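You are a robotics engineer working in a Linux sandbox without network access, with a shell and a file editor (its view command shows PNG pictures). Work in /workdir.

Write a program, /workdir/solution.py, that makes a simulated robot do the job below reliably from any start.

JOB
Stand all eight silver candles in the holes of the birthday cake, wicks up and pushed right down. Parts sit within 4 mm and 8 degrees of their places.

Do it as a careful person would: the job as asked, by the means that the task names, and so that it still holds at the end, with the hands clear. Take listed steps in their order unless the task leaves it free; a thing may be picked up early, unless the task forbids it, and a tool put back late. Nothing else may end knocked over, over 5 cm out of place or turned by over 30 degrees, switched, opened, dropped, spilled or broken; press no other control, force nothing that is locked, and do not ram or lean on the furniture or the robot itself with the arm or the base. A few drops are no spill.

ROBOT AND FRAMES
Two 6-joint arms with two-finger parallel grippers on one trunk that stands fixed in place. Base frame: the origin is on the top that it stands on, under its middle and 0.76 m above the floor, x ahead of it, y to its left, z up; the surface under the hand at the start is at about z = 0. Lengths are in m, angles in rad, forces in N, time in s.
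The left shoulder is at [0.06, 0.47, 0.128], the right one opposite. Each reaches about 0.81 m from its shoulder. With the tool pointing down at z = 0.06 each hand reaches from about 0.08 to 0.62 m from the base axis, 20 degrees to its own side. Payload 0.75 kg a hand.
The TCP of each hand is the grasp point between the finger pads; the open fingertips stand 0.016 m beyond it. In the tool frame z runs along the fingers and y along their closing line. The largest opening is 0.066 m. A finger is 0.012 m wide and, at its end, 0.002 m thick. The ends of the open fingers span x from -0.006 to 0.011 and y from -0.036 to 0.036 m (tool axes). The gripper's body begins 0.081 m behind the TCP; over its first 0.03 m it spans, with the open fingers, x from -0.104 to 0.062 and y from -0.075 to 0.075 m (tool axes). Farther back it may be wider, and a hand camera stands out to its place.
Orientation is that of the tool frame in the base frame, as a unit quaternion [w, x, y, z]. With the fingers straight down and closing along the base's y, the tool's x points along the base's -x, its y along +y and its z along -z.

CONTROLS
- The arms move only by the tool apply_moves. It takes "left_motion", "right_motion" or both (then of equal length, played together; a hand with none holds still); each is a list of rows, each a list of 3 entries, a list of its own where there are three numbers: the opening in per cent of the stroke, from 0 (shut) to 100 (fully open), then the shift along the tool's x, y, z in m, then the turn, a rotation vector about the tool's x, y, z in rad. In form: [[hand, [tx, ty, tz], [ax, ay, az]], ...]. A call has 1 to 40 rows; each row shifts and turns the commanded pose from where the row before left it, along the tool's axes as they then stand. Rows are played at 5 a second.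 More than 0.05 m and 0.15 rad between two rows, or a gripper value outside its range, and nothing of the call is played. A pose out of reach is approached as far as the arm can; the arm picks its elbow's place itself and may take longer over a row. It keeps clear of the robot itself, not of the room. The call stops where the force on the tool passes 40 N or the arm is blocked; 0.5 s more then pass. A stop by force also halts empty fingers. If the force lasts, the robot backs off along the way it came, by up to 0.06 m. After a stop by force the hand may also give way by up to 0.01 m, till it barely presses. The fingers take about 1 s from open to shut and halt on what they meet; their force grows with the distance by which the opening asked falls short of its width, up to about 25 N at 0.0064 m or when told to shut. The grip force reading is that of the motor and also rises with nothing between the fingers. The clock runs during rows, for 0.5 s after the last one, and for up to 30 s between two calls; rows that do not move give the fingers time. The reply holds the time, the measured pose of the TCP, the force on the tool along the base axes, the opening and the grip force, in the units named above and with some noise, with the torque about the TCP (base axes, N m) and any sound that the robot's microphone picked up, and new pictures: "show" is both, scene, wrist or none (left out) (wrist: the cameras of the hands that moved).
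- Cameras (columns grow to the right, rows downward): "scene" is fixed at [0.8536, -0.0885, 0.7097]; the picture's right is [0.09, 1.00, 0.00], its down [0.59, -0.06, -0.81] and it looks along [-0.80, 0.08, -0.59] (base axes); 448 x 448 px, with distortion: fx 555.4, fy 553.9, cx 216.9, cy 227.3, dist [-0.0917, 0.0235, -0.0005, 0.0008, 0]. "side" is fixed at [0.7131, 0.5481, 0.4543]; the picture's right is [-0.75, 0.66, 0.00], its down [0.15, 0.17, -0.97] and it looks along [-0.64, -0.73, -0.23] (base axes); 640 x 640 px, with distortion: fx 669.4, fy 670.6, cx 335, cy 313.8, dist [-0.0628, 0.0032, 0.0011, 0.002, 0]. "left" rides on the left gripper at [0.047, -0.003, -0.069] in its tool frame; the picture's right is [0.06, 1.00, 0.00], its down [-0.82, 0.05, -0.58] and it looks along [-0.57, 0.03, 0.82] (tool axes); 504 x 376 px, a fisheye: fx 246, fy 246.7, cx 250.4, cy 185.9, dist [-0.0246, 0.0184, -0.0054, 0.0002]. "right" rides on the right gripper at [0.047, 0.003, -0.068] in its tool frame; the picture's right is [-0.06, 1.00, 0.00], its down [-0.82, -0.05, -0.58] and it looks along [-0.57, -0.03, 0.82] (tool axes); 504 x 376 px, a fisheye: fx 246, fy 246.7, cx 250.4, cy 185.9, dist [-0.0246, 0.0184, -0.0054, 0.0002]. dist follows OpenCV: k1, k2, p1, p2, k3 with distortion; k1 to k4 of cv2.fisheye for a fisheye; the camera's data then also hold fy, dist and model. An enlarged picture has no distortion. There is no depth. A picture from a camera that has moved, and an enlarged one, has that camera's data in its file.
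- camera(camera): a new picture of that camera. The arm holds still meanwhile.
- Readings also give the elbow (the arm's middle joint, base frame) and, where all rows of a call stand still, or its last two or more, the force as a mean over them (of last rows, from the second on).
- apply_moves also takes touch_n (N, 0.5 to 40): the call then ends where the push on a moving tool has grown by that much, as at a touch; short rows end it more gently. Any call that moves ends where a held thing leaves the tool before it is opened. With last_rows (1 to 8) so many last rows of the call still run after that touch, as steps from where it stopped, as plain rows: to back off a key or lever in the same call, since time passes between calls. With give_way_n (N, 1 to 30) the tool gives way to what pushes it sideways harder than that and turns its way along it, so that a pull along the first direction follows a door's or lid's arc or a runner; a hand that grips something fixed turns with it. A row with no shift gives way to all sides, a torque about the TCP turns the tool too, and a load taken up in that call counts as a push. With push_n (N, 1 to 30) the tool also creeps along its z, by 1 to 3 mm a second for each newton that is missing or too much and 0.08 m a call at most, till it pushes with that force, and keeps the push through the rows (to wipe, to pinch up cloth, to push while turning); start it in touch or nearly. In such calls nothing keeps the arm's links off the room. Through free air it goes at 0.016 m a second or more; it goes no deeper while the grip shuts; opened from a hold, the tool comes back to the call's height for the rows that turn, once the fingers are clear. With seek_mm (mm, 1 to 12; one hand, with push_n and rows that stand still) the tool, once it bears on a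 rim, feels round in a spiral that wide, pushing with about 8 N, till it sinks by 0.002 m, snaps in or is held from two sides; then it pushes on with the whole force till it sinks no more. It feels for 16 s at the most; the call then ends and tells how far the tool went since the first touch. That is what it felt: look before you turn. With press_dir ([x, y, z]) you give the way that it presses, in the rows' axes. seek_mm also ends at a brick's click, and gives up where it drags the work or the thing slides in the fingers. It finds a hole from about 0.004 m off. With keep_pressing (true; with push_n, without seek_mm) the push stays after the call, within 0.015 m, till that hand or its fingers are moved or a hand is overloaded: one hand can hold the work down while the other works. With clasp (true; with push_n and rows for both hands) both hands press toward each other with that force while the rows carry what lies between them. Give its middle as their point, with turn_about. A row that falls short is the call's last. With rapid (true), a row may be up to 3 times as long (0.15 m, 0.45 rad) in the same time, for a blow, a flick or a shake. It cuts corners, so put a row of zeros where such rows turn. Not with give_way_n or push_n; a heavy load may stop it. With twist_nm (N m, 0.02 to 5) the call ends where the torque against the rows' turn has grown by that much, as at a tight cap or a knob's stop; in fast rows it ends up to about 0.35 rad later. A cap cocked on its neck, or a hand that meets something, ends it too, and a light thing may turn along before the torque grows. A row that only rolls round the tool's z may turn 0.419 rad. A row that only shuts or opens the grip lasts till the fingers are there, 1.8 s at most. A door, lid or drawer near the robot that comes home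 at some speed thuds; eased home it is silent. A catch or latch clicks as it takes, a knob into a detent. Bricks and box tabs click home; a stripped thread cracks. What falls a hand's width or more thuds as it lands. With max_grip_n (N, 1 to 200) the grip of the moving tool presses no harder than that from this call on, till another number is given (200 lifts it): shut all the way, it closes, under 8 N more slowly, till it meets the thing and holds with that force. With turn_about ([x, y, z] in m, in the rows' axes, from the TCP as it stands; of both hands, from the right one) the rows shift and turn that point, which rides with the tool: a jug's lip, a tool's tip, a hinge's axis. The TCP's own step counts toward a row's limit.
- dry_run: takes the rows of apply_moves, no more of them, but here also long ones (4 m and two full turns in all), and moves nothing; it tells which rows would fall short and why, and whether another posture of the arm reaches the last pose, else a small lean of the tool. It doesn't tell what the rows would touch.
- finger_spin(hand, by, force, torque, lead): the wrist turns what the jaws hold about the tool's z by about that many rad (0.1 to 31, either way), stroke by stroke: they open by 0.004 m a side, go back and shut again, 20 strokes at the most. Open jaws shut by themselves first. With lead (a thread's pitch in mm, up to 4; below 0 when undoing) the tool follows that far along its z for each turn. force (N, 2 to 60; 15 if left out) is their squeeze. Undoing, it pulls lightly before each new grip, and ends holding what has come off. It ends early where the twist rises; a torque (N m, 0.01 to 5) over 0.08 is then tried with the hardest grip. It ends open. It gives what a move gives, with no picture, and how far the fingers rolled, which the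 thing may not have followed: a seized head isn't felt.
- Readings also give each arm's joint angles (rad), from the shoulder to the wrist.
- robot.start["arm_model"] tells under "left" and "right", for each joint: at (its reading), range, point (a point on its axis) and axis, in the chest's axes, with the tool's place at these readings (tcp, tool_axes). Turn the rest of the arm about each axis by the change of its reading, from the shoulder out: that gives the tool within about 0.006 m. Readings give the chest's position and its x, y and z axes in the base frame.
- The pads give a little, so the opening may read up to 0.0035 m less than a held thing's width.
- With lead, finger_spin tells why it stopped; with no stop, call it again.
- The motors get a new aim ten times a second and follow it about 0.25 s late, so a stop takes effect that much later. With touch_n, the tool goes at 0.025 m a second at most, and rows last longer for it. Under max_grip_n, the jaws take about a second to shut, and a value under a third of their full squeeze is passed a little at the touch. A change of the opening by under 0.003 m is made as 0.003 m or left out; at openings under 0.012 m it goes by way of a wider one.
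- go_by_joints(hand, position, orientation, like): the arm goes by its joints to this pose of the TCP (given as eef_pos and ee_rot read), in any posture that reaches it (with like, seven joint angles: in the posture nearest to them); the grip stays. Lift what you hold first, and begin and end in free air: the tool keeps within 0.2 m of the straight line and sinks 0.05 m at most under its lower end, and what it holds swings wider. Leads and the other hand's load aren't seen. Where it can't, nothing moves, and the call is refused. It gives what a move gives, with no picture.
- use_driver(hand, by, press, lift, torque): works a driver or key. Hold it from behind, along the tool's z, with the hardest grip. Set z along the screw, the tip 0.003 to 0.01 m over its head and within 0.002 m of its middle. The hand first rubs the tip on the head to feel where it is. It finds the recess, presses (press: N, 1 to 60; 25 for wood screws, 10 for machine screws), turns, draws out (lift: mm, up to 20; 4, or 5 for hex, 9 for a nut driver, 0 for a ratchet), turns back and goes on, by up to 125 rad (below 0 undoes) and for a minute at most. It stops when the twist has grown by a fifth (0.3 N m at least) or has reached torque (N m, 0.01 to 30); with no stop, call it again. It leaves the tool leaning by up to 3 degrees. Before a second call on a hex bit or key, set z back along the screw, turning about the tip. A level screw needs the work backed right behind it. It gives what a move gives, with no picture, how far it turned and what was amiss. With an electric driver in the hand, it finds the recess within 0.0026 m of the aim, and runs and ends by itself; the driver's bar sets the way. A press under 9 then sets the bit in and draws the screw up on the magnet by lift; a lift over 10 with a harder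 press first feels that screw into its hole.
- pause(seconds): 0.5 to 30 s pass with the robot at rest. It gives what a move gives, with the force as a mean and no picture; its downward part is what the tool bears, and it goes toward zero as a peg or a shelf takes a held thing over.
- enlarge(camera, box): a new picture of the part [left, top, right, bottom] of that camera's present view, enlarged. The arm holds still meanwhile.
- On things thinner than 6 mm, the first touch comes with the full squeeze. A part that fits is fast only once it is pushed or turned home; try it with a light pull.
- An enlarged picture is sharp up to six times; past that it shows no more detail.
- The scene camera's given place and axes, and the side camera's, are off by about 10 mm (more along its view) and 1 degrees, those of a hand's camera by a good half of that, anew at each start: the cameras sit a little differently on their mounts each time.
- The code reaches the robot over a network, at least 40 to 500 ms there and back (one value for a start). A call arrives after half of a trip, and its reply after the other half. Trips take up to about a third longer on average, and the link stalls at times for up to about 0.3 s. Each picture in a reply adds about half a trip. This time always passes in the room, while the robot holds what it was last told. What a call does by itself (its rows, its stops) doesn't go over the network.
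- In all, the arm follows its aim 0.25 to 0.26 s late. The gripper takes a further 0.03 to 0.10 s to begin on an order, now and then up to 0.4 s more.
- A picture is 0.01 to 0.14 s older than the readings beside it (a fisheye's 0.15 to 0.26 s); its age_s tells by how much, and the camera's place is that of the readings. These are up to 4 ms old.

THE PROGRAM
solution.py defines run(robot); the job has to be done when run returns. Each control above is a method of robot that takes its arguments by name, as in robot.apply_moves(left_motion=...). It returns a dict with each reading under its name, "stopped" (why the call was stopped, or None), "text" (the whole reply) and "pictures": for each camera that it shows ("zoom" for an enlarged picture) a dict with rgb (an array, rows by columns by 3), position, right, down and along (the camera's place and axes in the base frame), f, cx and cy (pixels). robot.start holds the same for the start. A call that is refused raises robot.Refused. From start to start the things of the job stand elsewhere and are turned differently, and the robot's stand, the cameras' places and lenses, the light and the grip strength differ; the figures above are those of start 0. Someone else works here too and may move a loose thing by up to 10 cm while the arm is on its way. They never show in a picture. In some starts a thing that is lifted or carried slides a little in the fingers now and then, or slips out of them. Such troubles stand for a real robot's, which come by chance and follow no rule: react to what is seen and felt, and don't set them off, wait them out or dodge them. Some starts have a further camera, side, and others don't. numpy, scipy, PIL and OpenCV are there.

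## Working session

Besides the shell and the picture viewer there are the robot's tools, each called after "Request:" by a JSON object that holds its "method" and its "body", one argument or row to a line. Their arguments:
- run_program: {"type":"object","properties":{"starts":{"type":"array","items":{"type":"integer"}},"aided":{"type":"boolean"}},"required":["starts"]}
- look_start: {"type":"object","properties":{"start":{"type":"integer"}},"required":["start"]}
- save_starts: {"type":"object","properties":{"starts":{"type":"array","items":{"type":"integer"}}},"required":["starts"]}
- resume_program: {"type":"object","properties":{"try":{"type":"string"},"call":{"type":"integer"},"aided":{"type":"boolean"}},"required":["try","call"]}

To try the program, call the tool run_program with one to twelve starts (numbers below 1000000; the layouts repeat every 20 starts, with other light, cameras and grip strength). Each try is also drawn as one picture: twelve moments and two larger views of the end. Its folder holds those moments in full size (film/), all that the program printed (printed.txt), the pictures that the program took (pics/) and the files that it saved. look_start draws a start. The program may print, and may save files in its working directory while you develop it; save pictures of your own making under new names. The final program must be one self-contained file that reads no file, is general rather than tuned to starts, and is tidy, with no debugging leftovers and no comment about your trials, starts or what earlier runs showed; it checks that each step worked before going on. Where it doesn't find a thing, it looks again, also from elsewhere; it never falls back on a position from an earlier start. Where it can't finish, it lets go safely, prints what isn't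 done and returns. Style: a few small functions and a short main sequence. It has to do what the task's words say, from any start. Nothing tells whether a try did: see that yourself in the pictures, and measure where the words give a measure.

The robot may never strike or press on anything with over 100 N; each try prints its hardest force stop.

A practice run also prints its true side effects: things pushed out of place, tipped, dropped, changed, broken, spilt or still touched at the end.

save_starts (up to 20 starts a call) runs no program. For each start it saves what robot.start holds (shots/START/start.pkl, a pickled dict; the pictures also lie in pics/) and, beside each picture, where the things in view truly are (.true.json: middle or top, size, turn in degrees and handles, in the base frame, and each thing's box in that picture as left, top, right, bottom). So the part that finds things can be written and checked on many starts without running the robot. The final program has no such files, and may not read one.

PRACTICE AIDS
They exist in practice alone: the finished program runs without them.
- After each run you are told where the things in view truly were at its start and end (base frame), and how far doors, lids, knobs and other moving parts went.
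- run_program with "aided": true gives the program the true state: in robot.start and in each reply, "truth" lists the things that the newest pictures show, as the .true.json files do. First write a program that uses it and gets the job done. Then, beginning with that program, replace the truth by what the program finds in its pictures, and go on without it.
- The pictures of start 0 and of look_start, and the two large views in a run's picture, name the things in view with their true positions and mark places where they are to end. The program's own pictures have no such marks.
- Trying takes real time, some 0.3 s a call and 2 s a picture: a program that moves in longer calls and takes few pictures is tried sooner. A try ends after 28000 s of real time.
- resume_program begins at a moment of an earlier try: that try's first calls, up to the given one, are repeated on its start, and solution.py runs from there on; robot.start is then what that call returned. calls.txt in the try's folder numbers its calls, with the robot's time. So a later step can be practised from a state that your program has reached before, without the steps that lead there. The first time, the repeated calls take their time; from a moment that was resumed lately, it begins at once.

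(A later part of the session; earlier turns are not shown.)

```bash
cd /workdir && ls && cat s1.py
```

```text
__pycache__
an1.py
an1_0.pkl
an1_12.pkl
an1_9.pkl
an2.py
ba.pkl
ba0.py
ba1.py
ba2.py
ba3.py
ba4.pkl
ba4.py
base.py
cake.py
clear.py
core.py
dev.py
dev2.py
flow.py
flow_full.py
kin.py
ld.py
lib.py
mont.py
pearls.txt
pics
plog.py
plot.py
runs
s1.py
s2.py
s2_old.py
s3.py
s3_old.py
s4.py
s4_old.py
shots
solution.py
start0
t1.py
t10.py
t11.py
t12.py
t13.py
t14.py
t15.py
t16.py
t17.py
t2.py
t3.py
t4.py
t5.py
t6.py
t7.py
t8.py
t9.py
tplan.py
views.pkl
vis.py
viz
import cv2
import numpy as np
from numpy.linalg import inv, norm
from scipy import ndimage
from scipy.optimize import least_squares
from scipy.spatial import cKDTree
from scipy.spatial.transform import Rotation

X, Y, Z = np.eye(3)

# The cake's shape, in mm from the point on the table under its middle: sugar pearls (x, y, radius), holes, wire picks.
SUGAR = np.array([
    (-52.3, -91.4, 1.9), (-30.6, -100.2, 1.7), (-25.4, -87.3, 2.4), (-28.7, -99.6, 2.0), (-19.9, -89.7, 3.4),
    (-19.5, -98.4, 2.8), (-6.6, -100.1, 2.9), (-6.7, -103.2, 1.9), (-5.1, -94.4, 2.3), (6.9, -99.7, 1.8),
    (17.1, -93.8, 3.2), (21.0, -91.7, 2.2), (30.3, -96.9, 2.5), (28.9, -92.3, 3.4), (42.9, -89.5, 3.4),
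    (41.0, -80.8, 2.6), (53.5, -88.4, 3.0), (62.4, -77.4, 3.3), (57.9, -67.8, 3.1), (63.9, -61.9, 1.9),
    (67.6, -64.1, 2.0), (80.4, -51.5, 1.8), (94.4, -28.2, 2.9), (98.0, -18.7, 3.4), (94.8, 28.1, 1.9),
    (82.4, 29.5, 3.3), (86.9, 46.6, 1.7), (82.2, 49.2, 2.9), (79.3, 63.7, 3.2), (68.2, 60.2, 3.2),
    (70.0, 62.8, 2.5), (52.8, 73.4, 1.9), (48.9, 75.5, 1.8), (39.6, 84.6, 2.5), (34.2, 82.8, 2.2),
    (37.0, 93.6, 1.6), (23.8, 96.3, 1.7), (21.7, 99.6, 2.3), (12.3, 98.9, 2.0), (8.2, 87.9, 3.2), (7.5, 90.0, 3.2),
    (-4.5, 89.4, 3.0), (-6.8, 100.6, 1.6), (-13.4, 98.1, 2.2), (-12.9, 90.3, 2.9), (-17.7, 96.9, 2.5),
    (-21.4, 87.2, 3.2), (-37.7, 87.1, 2.8)]) / 1000
PEARLS, PEARL_RADII = SUGAR * [1, 1, 0] + 0.19285 * Z, SUGAR[:, 2]
HOLES = np.array([(48.6, -68.1, 191), (0.2, 80.2, 191), (0.7, -80.4, 191), (-41.7, 67.8, 191), (-41.5, -0.6, 191),
                  (-41.1, -68.3, 191), (-73.8, 34.2, 191), (-73.5, -35.7, 191)]) / 1000
WIRES = [[(24.4, v - 3, z) for v, z in ((-12, 191), (-18, 235), (-33, 271), (-47, 293), (-62, 309), (-88, 320), (-102, 317), (-113, 302), (-117, 286), (-117, 250))],
         [(24.4, v - 3, z) for v, z in ((26, 191), (32, 235), (47, 265), (70, 292), (94, 307), (120, 307), (131, 302), (139, 282), (139, 241))],
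         [(u, 1, z) for u, z in ((57, 191), (60, 240), (68, 290), (83, 330), (98, 340), (113, 335), (121, 310), (121, 275))]]
LENGTH, RADIUS, RACK_FLOOR, RACK_TOP, DEPTH, GRIP = 0.1198, 0.00275, 0.008, 0.032, 0.026, 0.063
RING, PITCH, TILT = 0.22, 0.042, np.radians(60)


def unit(v):
    return v / np.maximum(norm(v, axis=-1, keepdims=True), 1e-12)


def rot(v):
    return cv2.Rodrigues(np.asarray(v, float))[0]


def rotvec(R):
    return Rotation.from_matrix(R).as_rotvec()


def pose(position, R=np.eye(3)):
    T = np.eye(4)
    T[:3, :3], T[:3, 3] = R, position
    return T


def apply(T, points):
    return np.asarray(points) @ T[:3, :3].T + T[:3, 3]


def level(angle):
    return np.stack([np.cos(angle), np.sin(angle), 0 * angle], -1)


def bearing(v):
    return np.arctan2(v[..., 1], v[..., 0])


def attitude(heading, tilt):
    """Tool axes for fingers that lean out of the vertical by tilt and point along heading."""
    return rot(heading * Z) @ rot((np.pi - tilt) * Y)


def shifted(T, by):
    return pose(T[:3, 3] + by, T[:3, :3])


def line(*corners, gap=0.01):
    """Poses along straight lines from each of some poses to the next."""
    path = []
    for A, B in zip(corners, corners[1:]):
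        shift, turn = (B - A)[:3, 3], rotvec(B[:3, :3] @ A[:3, :3].T)
        n = int(max(norm(shift), 0.15 * norm(turn)) / gap) + 1
        path += [pose(A[:3, 3] + k * shift, rot(k * turn) @ A[:3, :3]) for k in np.arange(1, n + 1) / n]
    return path


def dots(corners, gap=0.005):
    return np.vstack([np.linspace(a, b, int(norm(b - a) / gap) + 2) for a, b in zip(corners, corners[1:])])


class View:
    """A hand camera's picture together with the camera's pose T."""

    def __init__(self, picture):
        self.rgb = picture["rgb"]
        self.light = np.sqrt(self.rgb.astype(np.float32) / 255)
        self.f = np.array([picture["f"], picture.get("fy", picture["f"])])
        self.c = np.array([picture["cx"], picture["cy"]])
        self.lens = [*picture["dist"][::-1], 1] if picture.get("model") == "fisheye" else None
        axes = np.array([picture["right"], picture["down"], picture["along"]]).T
        self.T = pose(picture["position"], rot(rotvec(axes)))

    def project(self, points):
        d = apply(inv(self.T), points)
        if self.lens is None:
            return d[..., :2] / np.maximum(d[..., 2:], 1e-4) * self.f + self.c
        angle = np.arctan2(norm(d[..., :2], axis=-1), d[..., 2])[..., None]
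        return unit(d[..., :2]) * angle * np.polyval(self.lens, angle ** 2) * self.f + self.c

    def rays(self, pixels):
        m = (pixels - self.c) / self.f
        if self.lens is None:
            return unit(np.c_[m, np.ones(len(m))])
        angle = size = norm(m, axis=1, keepdims=True)
        for _ in range(5):
            angle = size / np.polyval(self.lens, angle ** 2)
        return np.c_[unit(m) * np.sin(angle), np.cos(angle)]

    def sample(self, points):
        uv = self.project(points).astype(np.float32)
        return cv2.remap(self.light, uv, None, cv2.INTER_LINEAR, borderValue=[np.nan] * 3)


def white_spots(view):
    """Directions and angular radii of the small round white things in a picture."""
    grey = view.light.min(2)
    scales = np.geomspace(1, 12, 10)
    S = np.array([-s * s * cv2.Laplacian(cv2.GaussianBlur(grey, (0, 0), s), cv2.CV_32F) for s in scales])
    k, y, x = np.nonzero(((S == ndimage.maximum_filter(S, 3)) & (S > 0.08))[:-1, 3:-3, 3:-3])
    n = np.array([[S[k, y + 3 + i, x + 3 + j] for j in (-1, 0, 1)] for i in (-1, 0, 1)])
    gx, gy = (n[1, 2] - n[1, 0]) / 2, (n[2, 1] - n[0, 1]) / 2
    xx, yy = n[1, 2] + n[1, 0] - 2 * n[1, 1], n[2, 1] + n[0, 1] - 2 * n[1, 1]
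    xy = (n[2, 2] + n[0, 0] - n[2, 0] - n[0, 2]) / 4
    det = xx * yy - xy * xy
    ok = det > 0.19 * (xx + yy) ** 2
    pixels = np.c_[x, y][ok] + 3 - np.c_[yy * gx - xy * gy, xx * gy - xy * gx][ok] / det[ok, None]
    rays = view.rays(pixels)
    return rays, norm(view.rays(pixels + [1, 0]) - rays, axis=1) * scales[k[ok]] * 1.414


def match_pearls(rays, sizes, guess, trust):
    """Fit a camera's pose in the cake's frame to the middles of the sugar pearls; gives a score and the pose."""
    tree, T = cKDTree(rays), guess
    prior = np.diag([(0.0003 * 0.25 / trust) ** 2] * 3 + [(0.0003 / trust) ** 2] * 3) / 0.2 ** 2
    for slack in (5, 5, 4, 3, 2.5, 2, 1.5, 1.2, 1, 1):
        d = apply(inv(T), PEARLS)
        far, e = norm(d, axis=1), unit(d)
        gap, j = tree.query(e)
        gap, own = gap * far * 1000, cKDTree(e)
        ok = (gap < slack) & (own.query(rays[j])[1] == np.arange(len(e)))
        ok &= np.abs(np.log(sizes[j] * far / PEARL_RADII)) < 0.6
        if slack < 2:
            ok &= own.query(e, 2)[0][:, 1] * far > 1.6 * PEARL_RADII
        if ok.sum() < 5:
            return 0, guess
        e, w = e[ok], np.repeat(1 / (1 + (2.5 * gap[ok] / slack) ** 2), 3)
        turn, shift = -np.cross(np.eye(3), e[:, None]), (np.eye(3) - e[..., None] * e[:, None]) / far[ok, None, None]
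        J = np.concatenate([turn, shift], 2).reshape(-1, 6)
        back = inv(T) @ guess
        x = np.linalg.solve(J.T * w @ J + prior,
                            J.T * w @ (e - rays[j[ok]]).ravel() + prior @ np.r_[rotvec(back[:3, :3]), back[:3, 3]])
        T = T @ pose(x[3:], rot(x[:3]))
    return np.exp(-(gap[ok] / 0.4) ** 2 / 2).sum(), T


def fit_pearls(view, trust):
    """Refine a view's pose in the cake's frame on the rims of the pearls; gives how many whole rims agree."""
    guess, swell, angles = view.T, 0.0, np.radians(np.linspace(-30, 210, 16))[:, None]
    prior = np.diag([(0.00015 / trust) ** 2] * 3 + [(0.0006 / trust) ** 2] * 3 + [4])
    for slack in np.geomspace(0.0024, 0.0006, 14):
        sight, radii = PEARLS - view.T[:3, 3], PEARL_RADII + swell
        across = unit(np.cross(sight, Z))
        outward = np.cos(angles) * across[:, None] + np.sin(angles) * np.cross(across, unit(sight))[:, None]
        beside = unit(sight[:, None] + (radii[:, None, None] + 0.0006) * outward)
        i, k = np.nonzero((norm(beside[:, :, None] - unit(sight), axis=-1) * norm(sight, axis=1) > radii + 0.0002).all(2))
        outward, steps = outward[i, k], np.linspace(-1, 1, 21) * (slack + 0.0004)
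        white = np.nan_to_num(view.sample(PEARLS[i, None] + (radii[i, None] + steps)[..., None] * outward[:, None]).min(2), nan=-1)
        drop, inside = np.maximum(-np.diff(white), 0) ** 3 + 1e-12, white[:, :8].max(1)
        gap = drop @ (steps[1:] + steps[:-1]) / 2 / drop.sum(1)
        w = np.clip((inside - white[:, -8:].min(1) - 0.12) / 0.15, 0, 1) * (white.min(1) >= 0) * (inside > 0.55)
        w = w / (1 + (3 * gap / slack) ** 2)
        J = np.c_[np.cross(outward, sight[i]), -outward, np.ones(len(i))]
        back = np.r_[rotvec(guess[:3, :3] @ view.T[:3, :3].T), (guess - view.T)[:3, 3], -swell]
        x = np.linalg.solve(J.T * w @ J + prior, J.T * w @ gap + prior @ back)
        view.T, swell = pose(view.T[:3, 3] + x[3:6], rot(x[:3]) @ view.T[:3, :3]), swell + x[6]
    return w[np.abs(gap) < 0.0003].sum() / len(angles)


def find_cake(view):
    """Search a picture for the pattern of pearls; gives a match score and the camera's pose in the cake's frame."""
    rays, sizes = white_spots(view)
    d, height = rays @ view.T[:3, :3].T, view.T[2, 3] - PEARLS[:, 2].mean()
    far = height / np.maximum(-d[:, 2], 1e-3)
    spots = (d @ [1, 1j, 0] * far)[(far * sizes > 0.001) & (far * sizes < 0.005) & (far < 0.5)]
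    if len(spots) < 8:
        return 0, view.T
    def cell(z):
        return tuple(np.clip(part * 1000 + 500.5, 0, 999).astype(int) for part in (z.real, z.imag))
    empty = np.ones((1000, 1000), np.uint8)
    empty[cell(spots)] = 0
    near = np.exp(-(cv2.distanceTransform(empty, cv2.DIST_L2, 3) / 3) ** 2) + 0.1
    near = np.maximum(np.log(near / cv2.blur(near, (25, 25))), -0.3)
    pearls, (i, j), guesses = PEARLS @ [1, 1j, 0], np.nonzero(~np.eye(len(spots), dtype=bool)), []
    pairs = np.random.default_rng(0).choice(pearls, (150, 2))
    for a, b in pairs[np.abs(pairs[:, 0] - pairs[:, 1]) > 0.07][:60]:
        scale = (spots[i] - spots[j]) / (a - b)
        ok = np.abs(np.log(np.abs(scale) + 1e-9)) < 0.2
        scale, centre = scale[ok], spots[i[ok]] - scale[ok] * a
        votes = near[cell(scale[:, None] * pearls + centre[:, None])].sum(1)
        guesses += [(votes[k], scale[k], -centre[k] / scale[k]) for k in np.argsort(-votes)[:2]]
    fits = [match_pearls(rays, sizes, pose([at.real, at.imag, view.T[2, 3] - height + height / abs(scale)],
                                         rot(-np.angle(scale) * Z) @ view.T[:3, :3]), 0.03)
            for _, scale, at in sorted(guesses, key=lambda g: -g[0])[:25]]
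    return max(fits, key=lambda fit: fit[0], default=(0, view.T))


def greyness(view, spots):
    """How clearly an upright candle shows at each spot of the table, as a grey line against the wood."""
    centres = spots[:, None] + np.arange(0.036, 0.12, 0.007)[:, None] * Z
    sight = centres - view.T[:3, 3]
    side = unit(np.cross(Z, sight)) * (RADIUS + 1.5 * norm(sight, axis=-1, keepdims=True) / view.f[0])
    left, middle, right = (c[..., 2] / (c.sum(-1) + 0.1) for c in (view.sample(centres + k * side) for k in (-1, 0, 1)))
    return np.clip(np.nan_to_num(middle - np.maximum(left, right)) / 0.03, -0.3, 1).mean(1)


def find_row(views, count):
    """The best fitting row of upright candles, from right to left, and the score of each."""
    cell, corner = 0.0015, np.array([0.02, -0.36, 0])
    grid = corner + cell * np.stack([*np.mgrid[:270, :480], np.zeros((270, 480))], -1)
    votes = ndimage.gaussian_filter(sum(np.array([greyness(view, line) for line in grid]) for view in views), 0.6)
    fits = []
    for angle in np.radians(np.arange(40, 140, 0.4)):
        steps = np.rint(np.outer(np.arange(count) * PITCH / cell, level(angle)[:2])).astype(int)
        total = sum(np.roll(votes, -step, (0, 1)) for step in steps)
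        first = np.unravel_index(total.argmax(), total.shape)
        fits.append((total.max(), angle, first, votes[tuple(((first + steps) % votes.shape).T)]))
    _, angle, first, scores = max(fits, key=lambda fit: fit[0])
    return grid[first] + np.outer(np.arange(count) * PITCH, level(angle)), scores


def outline(view, centres, axis, radius=RADIUS):
    """How clearly both edges of a rod show at each of a grid of centres, whose first index runs along the rod."""
    sight = centres - view.T[:3, 3]
    side, pixel = unit(np.cross(axis, sight)), np.maximum(0.7 * norm(sight, axis=-1, keepdims=True) / view.f[0], 0.0002)
    edges = []
    for r in (-radius, radius):
        step = view.sample(centres + (r + pixel) * side) - view.sample(centres + (r - pixel) * side)
        edges.append(norm(ndimage.uniform_filter1d(np.nan_to_num(step), 5, axis=0), axis=-1))
    left, right = (edge / (edge + 0.08) for edge in edges)
    return np.sqrt(left * right)


def trace(view, foot, axis, span, slack):
    """Find a candle near a guessed line: the side direction, the sideways gaps at both ends of span, and a score."""
    side = unit(np.cross(axis, foot - view.T[:3, 3]))
    along, beside = np.arange(*span, 0.001), np.linspace(-slack, slack, 61)
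    shown = outline(view, foot + along[:, None, None] * axis + beside[:, None] * side, axis)
    ends = np.mgrid[:61, :61]
    scores = shown[np.arange(len(along))[:, None, None], np.linspace(*ends, len(along)).round().astype(int)].mean(0)
    best = np.unravel_index(scores.argmax(), scores.shape)
    return side, beside[list(best)], scores.max()


def measure(views, foot, axis, span=(0.004, 0.108), slacks=(0.012, 0.003, 0.001)):
    """Refine a candle's line on two views; gives its foot, its axis and the weaker view's score."""
    for slack in slacks:
        sides, gaps, scores = zip(*(trace(view, foot, axis, span, slack) for view in views))
        low, high = foot + np.outer(span, axis) + np.linalg.lstsq(np.array(sides), np.array(gaps), rcond=0.1)[0].T
        axis = unit(high - low)
        foot = low - span[0] * axis
    return foot, axis, scores


def find_foot(views, foot, axis, reach):
    """How far a candle's lower end lies above its expected place on the candle's line, and how clearly it shows."""
    along, arc, score = np.arange(-reach - 0.008, reach + 0.008, 0.0002)[:, None, None], np.linspace(-0.9, 0.9, 7)[:, None], 0
    for view in views:
        side = unit(np.cross(axis, foot - view.T[:3, 3]))
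        rim = foot + along * axis + 0.0023 * (np.sin(arc) * side + np.cos(arc) * np.cross(axis, side))
        step = np.nan_to_num(view.sample(rim + 0.0005 * axis) - view.sample(rim - 0.0005 * axis)).mean(1)
        end = np.maximum(step @ [-0.5, 0.3, 1], 0) + 0.3 * norm(step, axis=1)
        flanks = np.correlate(outline(view, foot + along * axis, axis)[:, 0], np.sign(np.arange(-40, 41)) / 40)
        score = score + (end / (end + 0.08))[40:-40] + 2 * flanks
    return along[40 + score.argmax(), 0, 0], score.max() / len(views)


def find_top(view, foot, axis, reach):
    """How far a candle's wax tip lies beyond its expected place on the candle's line, and how well its shape matches."""
    along, beside = np.arange(-reach - 0.012, reach + 0.012, 0.00025), np.linspace(-0.005, 0.005, 41)
    side = unit(np.cross(axis, foot - view.T[:3, 3]))
    strip = view.sample(foot + (LENGTH + along[:, None, None]) * axis + beside[:, None] * side)
    contrast = np.nan_to_num(np.minimum(*(norm(strip - strip[:, None, k], axis=-1) for k in (1, -2))))
    width = np.interp(np.linspace(-12, 12, 97), [-7, 0, 0.3, 9, 9.3], [2.75, 1, 0.5, 0.5, -1]) / 1000
    shape = np.abs(beside[5:-5]) < width[:, None]
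    match = cv2.matchTemplate(np.float32(contrast / (contrast + 0.05)), np.float32(shape), cv2.TM_CCOEFF_NORMED).max(1)
    return along[48 + match.argmax()], match.max()
```

```bash
cd /workdir && cat s2.py s3.py
```

```text
class Trouble(Exception):
    """A step did not work."""


class Arm:
    """One arm with its hand camera. Poses given to it and by it are corrected for the errors of its readings."""

    def __init__(self, robot, side):
        self.robot, self.side, start = robot, side, robot.start
        model, chest = start["arm_model"][side], pose(start["chest position"], np.transpose(start["chest axes"]))
        points = apply(chest, [*model["point"], model["tcp"]])
        self.shoulder, self.links = points[1], norm(points[[3, 5, 7]] - points[[1, 3, 5]], axis=1)
        self.note(start)
        self.aim, self.opening = self.reading, 100.0
        self.lens = View(start["pictures"][side])
        self.mount = inv(self.reading) @ self.lens.T
        self.base, self.offsets, self.seat, self.cake = np.eye(4), np.zeros(6), self.mount, None

    def note(self, reply):
        w, *xyz = reply[self.side + "_ee_rot"]
        self.reading = pose(reply[self.side + "_eef_pos"], Rotation.from_quat([*xyz, w]).as_matrix())

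    def joints(self, T):
        upper, fore, hand = self.links
        wrist = T[:3, 3] - hand * T[:3, 2] - self.shoulder
        bend = np.arccos(np.clip((wrist @ wrist - upper ** 2 - fore ** 2) / (2 * upper * fore), -1, 1))
        lean = np.arccos(unit(wrist)[2]) - np.arctan2(fore * np.sin(bend), upper + fore * np.cos(bend))
        M = (rot(bearing(wrist) * Z) @ rot((lean + bend) * Y)).T @ T[:3, :3]
        return np.array([bearing(wrist), lean, bend, bearing(M[:, 2]), np.arccos(M[2, 2]), np.arctan2(M[2, 1], -M[2, 0])])

    def place(self, q):
        upper = rot(q[0] * Z) @ rot(q[1] * Y)
        fore = upper @ rot(q[2] * Y)
        hand = fore @ rot(q[3] * Z) @ rot(q[4] * Y) @ rot(q[5] * Z)
        return pose(self.shoulder + self.links @ [upper[:, 2], fore[:, 2], hand[:, 2]], hand)

    def angles(self, T):
        """The joints' readings at which the tool truly stands at T."""
        return self.joints(inv(self.base) @ T) - self.offsets

    def tool(self, dq=0):
        """Where the tool truly stands, or would stand with the joints turned on by dq."""
        return self.base @ self.place(self.joints(self.reading) + self.offsets + dq)

    def reaches(self, T):
        q = np.degrees(self.angles(T))
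        return 21 < q[2] < 140 and abs(q[3]) < 150 and 22 < q[4] < 118 and abs(q[5]) < 160

    def look(self, around=None):
        """A new picture; enlarged round the given points, if any."""
        if around is None:
            view = View(self.robot.camera(camera=self.side)["pictures"][self.side])
        else:
            self.lens.T = self.tool() @ self.seat
            size = np.array(self.lens.rgb.shape[1::-1])
            uv = np.clip(self.lens.project(around), 0, size)
            half = np.clip(np.ptp(uv, axis=0).max() / 2 + 8, 40, 180)
            middle = np.clip((uv.min(0) + uv.max(0)) / 2, half, size - half)
            box = np.r_[middle - half, middle + half].astype(int).tolist()
            view = View(self.robot.enlarge(camera=self.side, box=box)["pictures"]["zoom"])
        self.reading = view.T @ inv(self.mount)
        view.T = self.tool() @ self.seat
        return view

    def calibrate(self, sights):
        """Fit the joints' offsets, the camera's seat and the lean of the arm's base to sightings of the cake."""
        def parts(x):
            return x[:6], self.mount @ pose(x[9:12], rot(x[6:9])), pose(x[12:15], rot(x[15:]))

        def misfit(x):
            offsets, seat, cake = parts(x)
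            gaps = [inv(self.place(self.joints(reading) + offsets) @ seat) @ cake @ seen for reading, seen in sights]
            spread = [0.001, 0.01, 0.01, 0.03, 0.03, 0.05] + [0.008] * 3 + [0.006] * 3 + [9, 9, 0.002, 0.008, 0.008, 99]
            return np.concatenate([x / spread] + [np.r_[gap[:3, 3] / 0.0003, rotvec(gap[:3, :3]) / 0.001] for gap in gaps])
        cake = sights[-1][0] @ self.mount @ inv(sights[-1][1])
        fit = least_squares(misfit, np.r_[np.zeros(12), cake[:3, 3], rotvec(cake[:3, :3])])
        self.offsets, self.seat, cake = parts(fit.x)
        self.cake = pose(cake[:3, 3] * [1, 1, 0], rot(bearing(cake[:3, 0]) * Z))
        self.base = self.cake @ inv(cake)
        return fit.fun[18:].std()

    def play(self, path):
        rows = []
        for T in path:
            step, self.aim = inv(self.aim) @ T, T
            rows.append([self.opening, step[:3, 3].tolist(), rotvec(step[:3, :3]).tolist()])
        for i in range(0, len(rows), 40):
            reply = self.robot.apply_moves(**{self.side + "_motion": rows[i:i + 40]})
            self.note(reply)
            lag = inv(self.reading) @ path[:i + 40][-1]
            if reply["stopped"] or norm(lag[:3, 3]) > 0.035 or norm(rotvec(lag[:3, :3])) > 0.08:
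                self.aim = self.reading
                raise Trouble(f"the {self.side} arm was held up ({reply['stopped']})")

    def glide(self, path, step=0.002):
        """Follow poses that lie close together, leading each joint by its sag and by the friction that it meets."""
        q, aims = self.joints(self.reading), [self.joints(self.aim)]
        for T in path:
            first, q = q, self.angles(T)
            reach = self.links[0] * np.sin(q[1]) + self.links[1] * np.sin(q[1] + q[2])
            friction = np.radians([0.12, 0.1 + 1.3 * reach, 0.45, 0.2, 0.24, 0.12])
            lead = self.sag + np.clip((q - first) / 0.002, -1, 1) * friction
            if np.abs(first + lead - aims[-1]).sum() > 0.004:
                aims += list(np.linspace(aims[-1], first + lead, int(np.abs(first + lead - aims[-1]).sum() / 0.06) + 2)[1:])
            n = int(max(norm((self.place(q) - self.place(first))[:3, 3]) / step, np.abs(q - first).sum() / 0.14)) + 1
            aims += list(np.linspace(first, q, n + 1)[1:] + lead)
        self.play([self.place(aim) for aim in aims[1:] + aims[-1:]])
        now = self.joints(self.reading)
        self.sag += 0.6 * (np.abs(now - first) > 0.003) * np.clip(q - now, -0.01, 0.01)
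        self.sag = np.clip(self.sag, aims[-1] - now - 1.3 * friction, aims[-1] - now + 1.3 * friction)

    def go(self, T, round_cake=False):
        """Move to a far pose, in a straight line or on a bow round the cake; the wrist turns joint by joint."""
        first, last = self.joints(self.reading), self.angles(T)
        ends = np.array([self.tool()[:3, 3], T[:3, 3]])
        n = int(max(norm(ends[1] - ends[0]) / 0.022, np.abs(last - first).sum() / 0.12)) + 1
        points = np.linspace(*ends, n + 1)[1:]
        if round_cake:
            centre = self.cake[:3, 3]
            radii, angles = np.linspace(*np.c_[norm((ends - centre)[:, :2], axis=1), bearing(centre - ends)], n + 1)[1:].T
            points[:, :2] = (centre - radii[:, None] * level(angles))[:, :2]
        self.glide([pose(p, self.tool(dq)[:3, :3]) for p, dq in zip(points, np.linspace(0, last - first, n + 1)[1:])], 0.03)

    def slide(self, *corners):
        """Move slowly along straight lines through some poses."""
        self.glide(line(self.tool(), *corners), 0.011)

    def settle(self, T, within=0.0015):
        """Move to a nearby pose and correct the landing."""
        self.slide(T)
        for _ in range(4):
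            if norm((T - self.tool())[:3, 3]) > within:
                self.glide([T])

    def pause(self):
        self.note(self.robot.pause(seconds=0.5))

    def grip(self, width):
        self.opening = min(100.0, 100 * width / 0.066)
        self.play([self.aim])


def hand_boxes(opening):
    """The hand as boxes in the tool frame: x, y and z ranges."""
    half = opening * 500
    boxes = [((-25, 25), (-75, 75), (-103, -77)), ((-30, 30), (-35, 35), (-240, -95)), ((-104, -20), (-21, 21), (-140, -98)),
             ((20, 64), (-9, 9), (-90, -68)), ((-28, 28), (-half - 28, half + 28), (-78, -44))]
    for z in range(-44, 16, 5):
        x, y = np.interp(z, [-50, -38, 16], [28, 20, 6]), half + np.interp(z, [-60, -35, 16], [28, 25, 2])
        boxes.append(((-x, x), (-y, y), (z, z + 5)))
    return np.array(boxes) / 1000


def clearance(points, T, opening):
    boxes, local = hand_boxes(opening), apply(inv(T), points)[:, None]
    local = local[norm(local[:, 0] + 0.11 * Z, axis=1) < 0.18]
    return norm(np.maximum(np.maximum(boxes[..., 0] - local, local - boxes[..., 1]), 0), axis=2).min(initial=0.05)


def cake_points(filled):
    """Points on the cake, its stand, its picks and its candles, in the cake's frame."""
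    ring = level(np.linspace(0, 2 * np.pi, 100))
    rims = [r * ring + z * Z for r, z in ((0.171, 0.105), (0.15, 0.1), (0.114, 0.15), (0.114, 0.19), (0.09, 0.192), (0.065, 0.192))]
    wires = [dots(np.array(wire) / 1000) for wire in WIRES]
    balls = [wire[-2] + 0.006 * ring[::12] for wire in wires]
    return np.vstack(rims + wires + balls + [dots([hole, hole + 0.1 * Z]) for hole in filled])


def rack_points(row, along):
    """Points on the rack, on its candles but the first, and on the robot's pole."""
    top = [dots([row[-1] - 0.312 * along, row[-1] + 0.018 * along], 0.01) + k * np.cross(Z, along) + RACK_TOP * Z for k in (-0.025, 0, 0.025)]
    pole = [dots([0.025 * d, 0.025 * d + 0.5 * Z], 0.02) for d in level(np.arange(0, 6.3, 0.8))]
    return np.vstack(top + pole + [dots([c + RACK_TOP * Z, c + 0.135 * Z]) for c in row[1:]])


def rate(arm, points, stops):
    """Free room round the hand at the tightest of some (pose, opening) stops; negative if one is out of reach."""
    if not all(arm.reaches(T) for T, _ in stops):
        return -1
    return min(min(clearance(points, T, opening) for T, opening in stops), 0.016)


# Stages of putting a candle in: how far it leans toward the hand (degrees), and its foot from the hole's mouth (mm)
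# toward the hand and upward. The low edge of the leaning foot dips in, is drawn against the rim, and the candle rises.
HOVER = (19, -2, 18)
DIP = [(17.5, -2, 10), (15.5, -2, 5), (13.5, -2, 2), (12, -1.8, -0.2), (10, 2, -1.1), (7.5, 1, -3.5)]
SINK = [(4, 0, -7), (1, 0, -12), (0, 0, -17), (0, 0, -22)]


class Way:
    """How the hand comes to one hole; poses are in the cake's frame."""

    def __init__(self, hole, heading, tilt, ease):
        self.hole, self.heading, self.tilt, self.ease = hole, heading, tilt, ease
        self.hold = pose(GRIP * Z, attitude(0, tilt))

    def candle(self, lean, back, up):
        return pose(self.hole + (up * Z - back * level(self.heading)) / 1000, rot(self.heading * Z) @ rot(-np.radians(lean) * Y))

    def tool(self, *stage):
        return self.candle(*stage) @ self.hold

    def outside(self):
        """The pose on the ring round the cake from which the hand comes in."""
        hover, d = self.tool(*HOVER), level(self.heading - self.ease)
        at = hover[:3, 3] * [1, 1, 0]
        far = at @ d + np.sqrt((at @ d) ** 2 + RING ** 2 - at @ at)
        return pose(hover[:3, 3] - far * d, rot(-self.ease * Z) @ hover[:3, :3])

    def backed(self):
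        return self.tool(3, 25, -10)

    def room(self, arm, points):
        carrying = line(self.tool(*HOVER), self.outside(), gap=0.02) + [self.tool(*stage) for stage in [HOVER] + DIP[1::2] + SINK[::2]]
        leaving = [self.tool(*SINK[-1])] + line(self.tool(*SINK[-1]), self.backed(), self.outside(), gap=0.02)
        room = rate(arm, apply(arm.cake, points), [(arm.cake @ T, 0.004) for T in carrying] + [(arm.cake @ T, 0.01) for T in leaving])
        swept = np.vstack([apply(T @ inv(self.hold), dots([0 * Z, 0.127 * Z])) for T in carrying]) if room > 0 else points
        return min(room, cKDTree(points[points[:, 2] > 0.195]).query(swept)[0].min() - 2 * RADIUS)


def plan_place(arm, hole, points):
    """The roomiest way to a hole."""
    for tilt in np.radians([55, 62]):
        ways = [Way(hole, heading, tilt, ease) for heading in np.radians(np.arange(-20, 131, 3)) for ease in (0, 0.4)]
        rooms = [way.room(arm, points) for way in ways]
        best = np.argmax([room - 0.002 * abs(way.heading - 0.3) - 0.002 * way.ease for way, room in zip(ways, rooms)])
        if rooms[best] > 0.008:
            break
    note("way", room=rooms[best] * 1000, angles=np.degrees([ways[best].heading, tilt, ways[best].ease]))
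    if rooms[best] <= 0:
        raise Trouble("a hole is out of reach")
    return ways[best]


def plan_pick(arm, spot, points, way):
    """The pose in which the hand takes a candle from the rack, leaning as it will over the cake."""
    def option(heading):
        R, at, back = attitude(heading, way.tilt), spot + (RACK_FLOOR + GRIP) * Z, -0.04 * level(heading)
        room = rate(arm, points, [(pose(at + back + 0.09 * Z, R), 0.025), (pose(at + back, R), 0.025), (pose(at, R), 0.025),
                                  (pose(at + 0.06 * Z, R), 0.004), (pose(at + 0.14 * Z, R), 0.004)])
        q = arm.angles(pose(at, R))
        return room - 0.0005 * np.abs(q - arm.angles(arm.cake @ way.outside())).sum() + 0.003 * min(q[4], 0.7), room, pose(at, R)
    _, room, grasp = max((option(h) for h in np.radians(np.arange(-20, 141, 5))), key=lambda o: o[0])
    note("plan", room=room * 1000, heading=np.degrees(bearing(grasp[:3, 2])))
    if room <= 0:
        raise Trouble("a candle is out of reach")
    return grasp


def plan_watch(arm, way, filled):
    """A pose from which the other hand's camera sees a candle over a hole from the side and apart from the rest."""
    options = []
    for angle in np.radians(np.arange(60, 181, 3)):
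        eye = 0.285 * level(angle) + 0.32 * Z
        sight = bearing(way.hole - eye)
        apart = np.abs(bearing(np.reshape(filled, (-1, 3)) - eye) - sight).min(initial=0.06)
        for turn in (0, 0.25, 0.5):
            T = pose(np.zeros(3), attitude(sight - turn, 1.0))
            T = arm.cake @ shifted(T, eye - apply(T, arm.seat[:3, 3]))
            if arm.angles(T)[2] > 0.35:
                options.append((abs(np.sin(sight - way.heading)) + 15 * apart - turn, angle, T))
    return max(options, key=lambda o: o[:2])[2]
```

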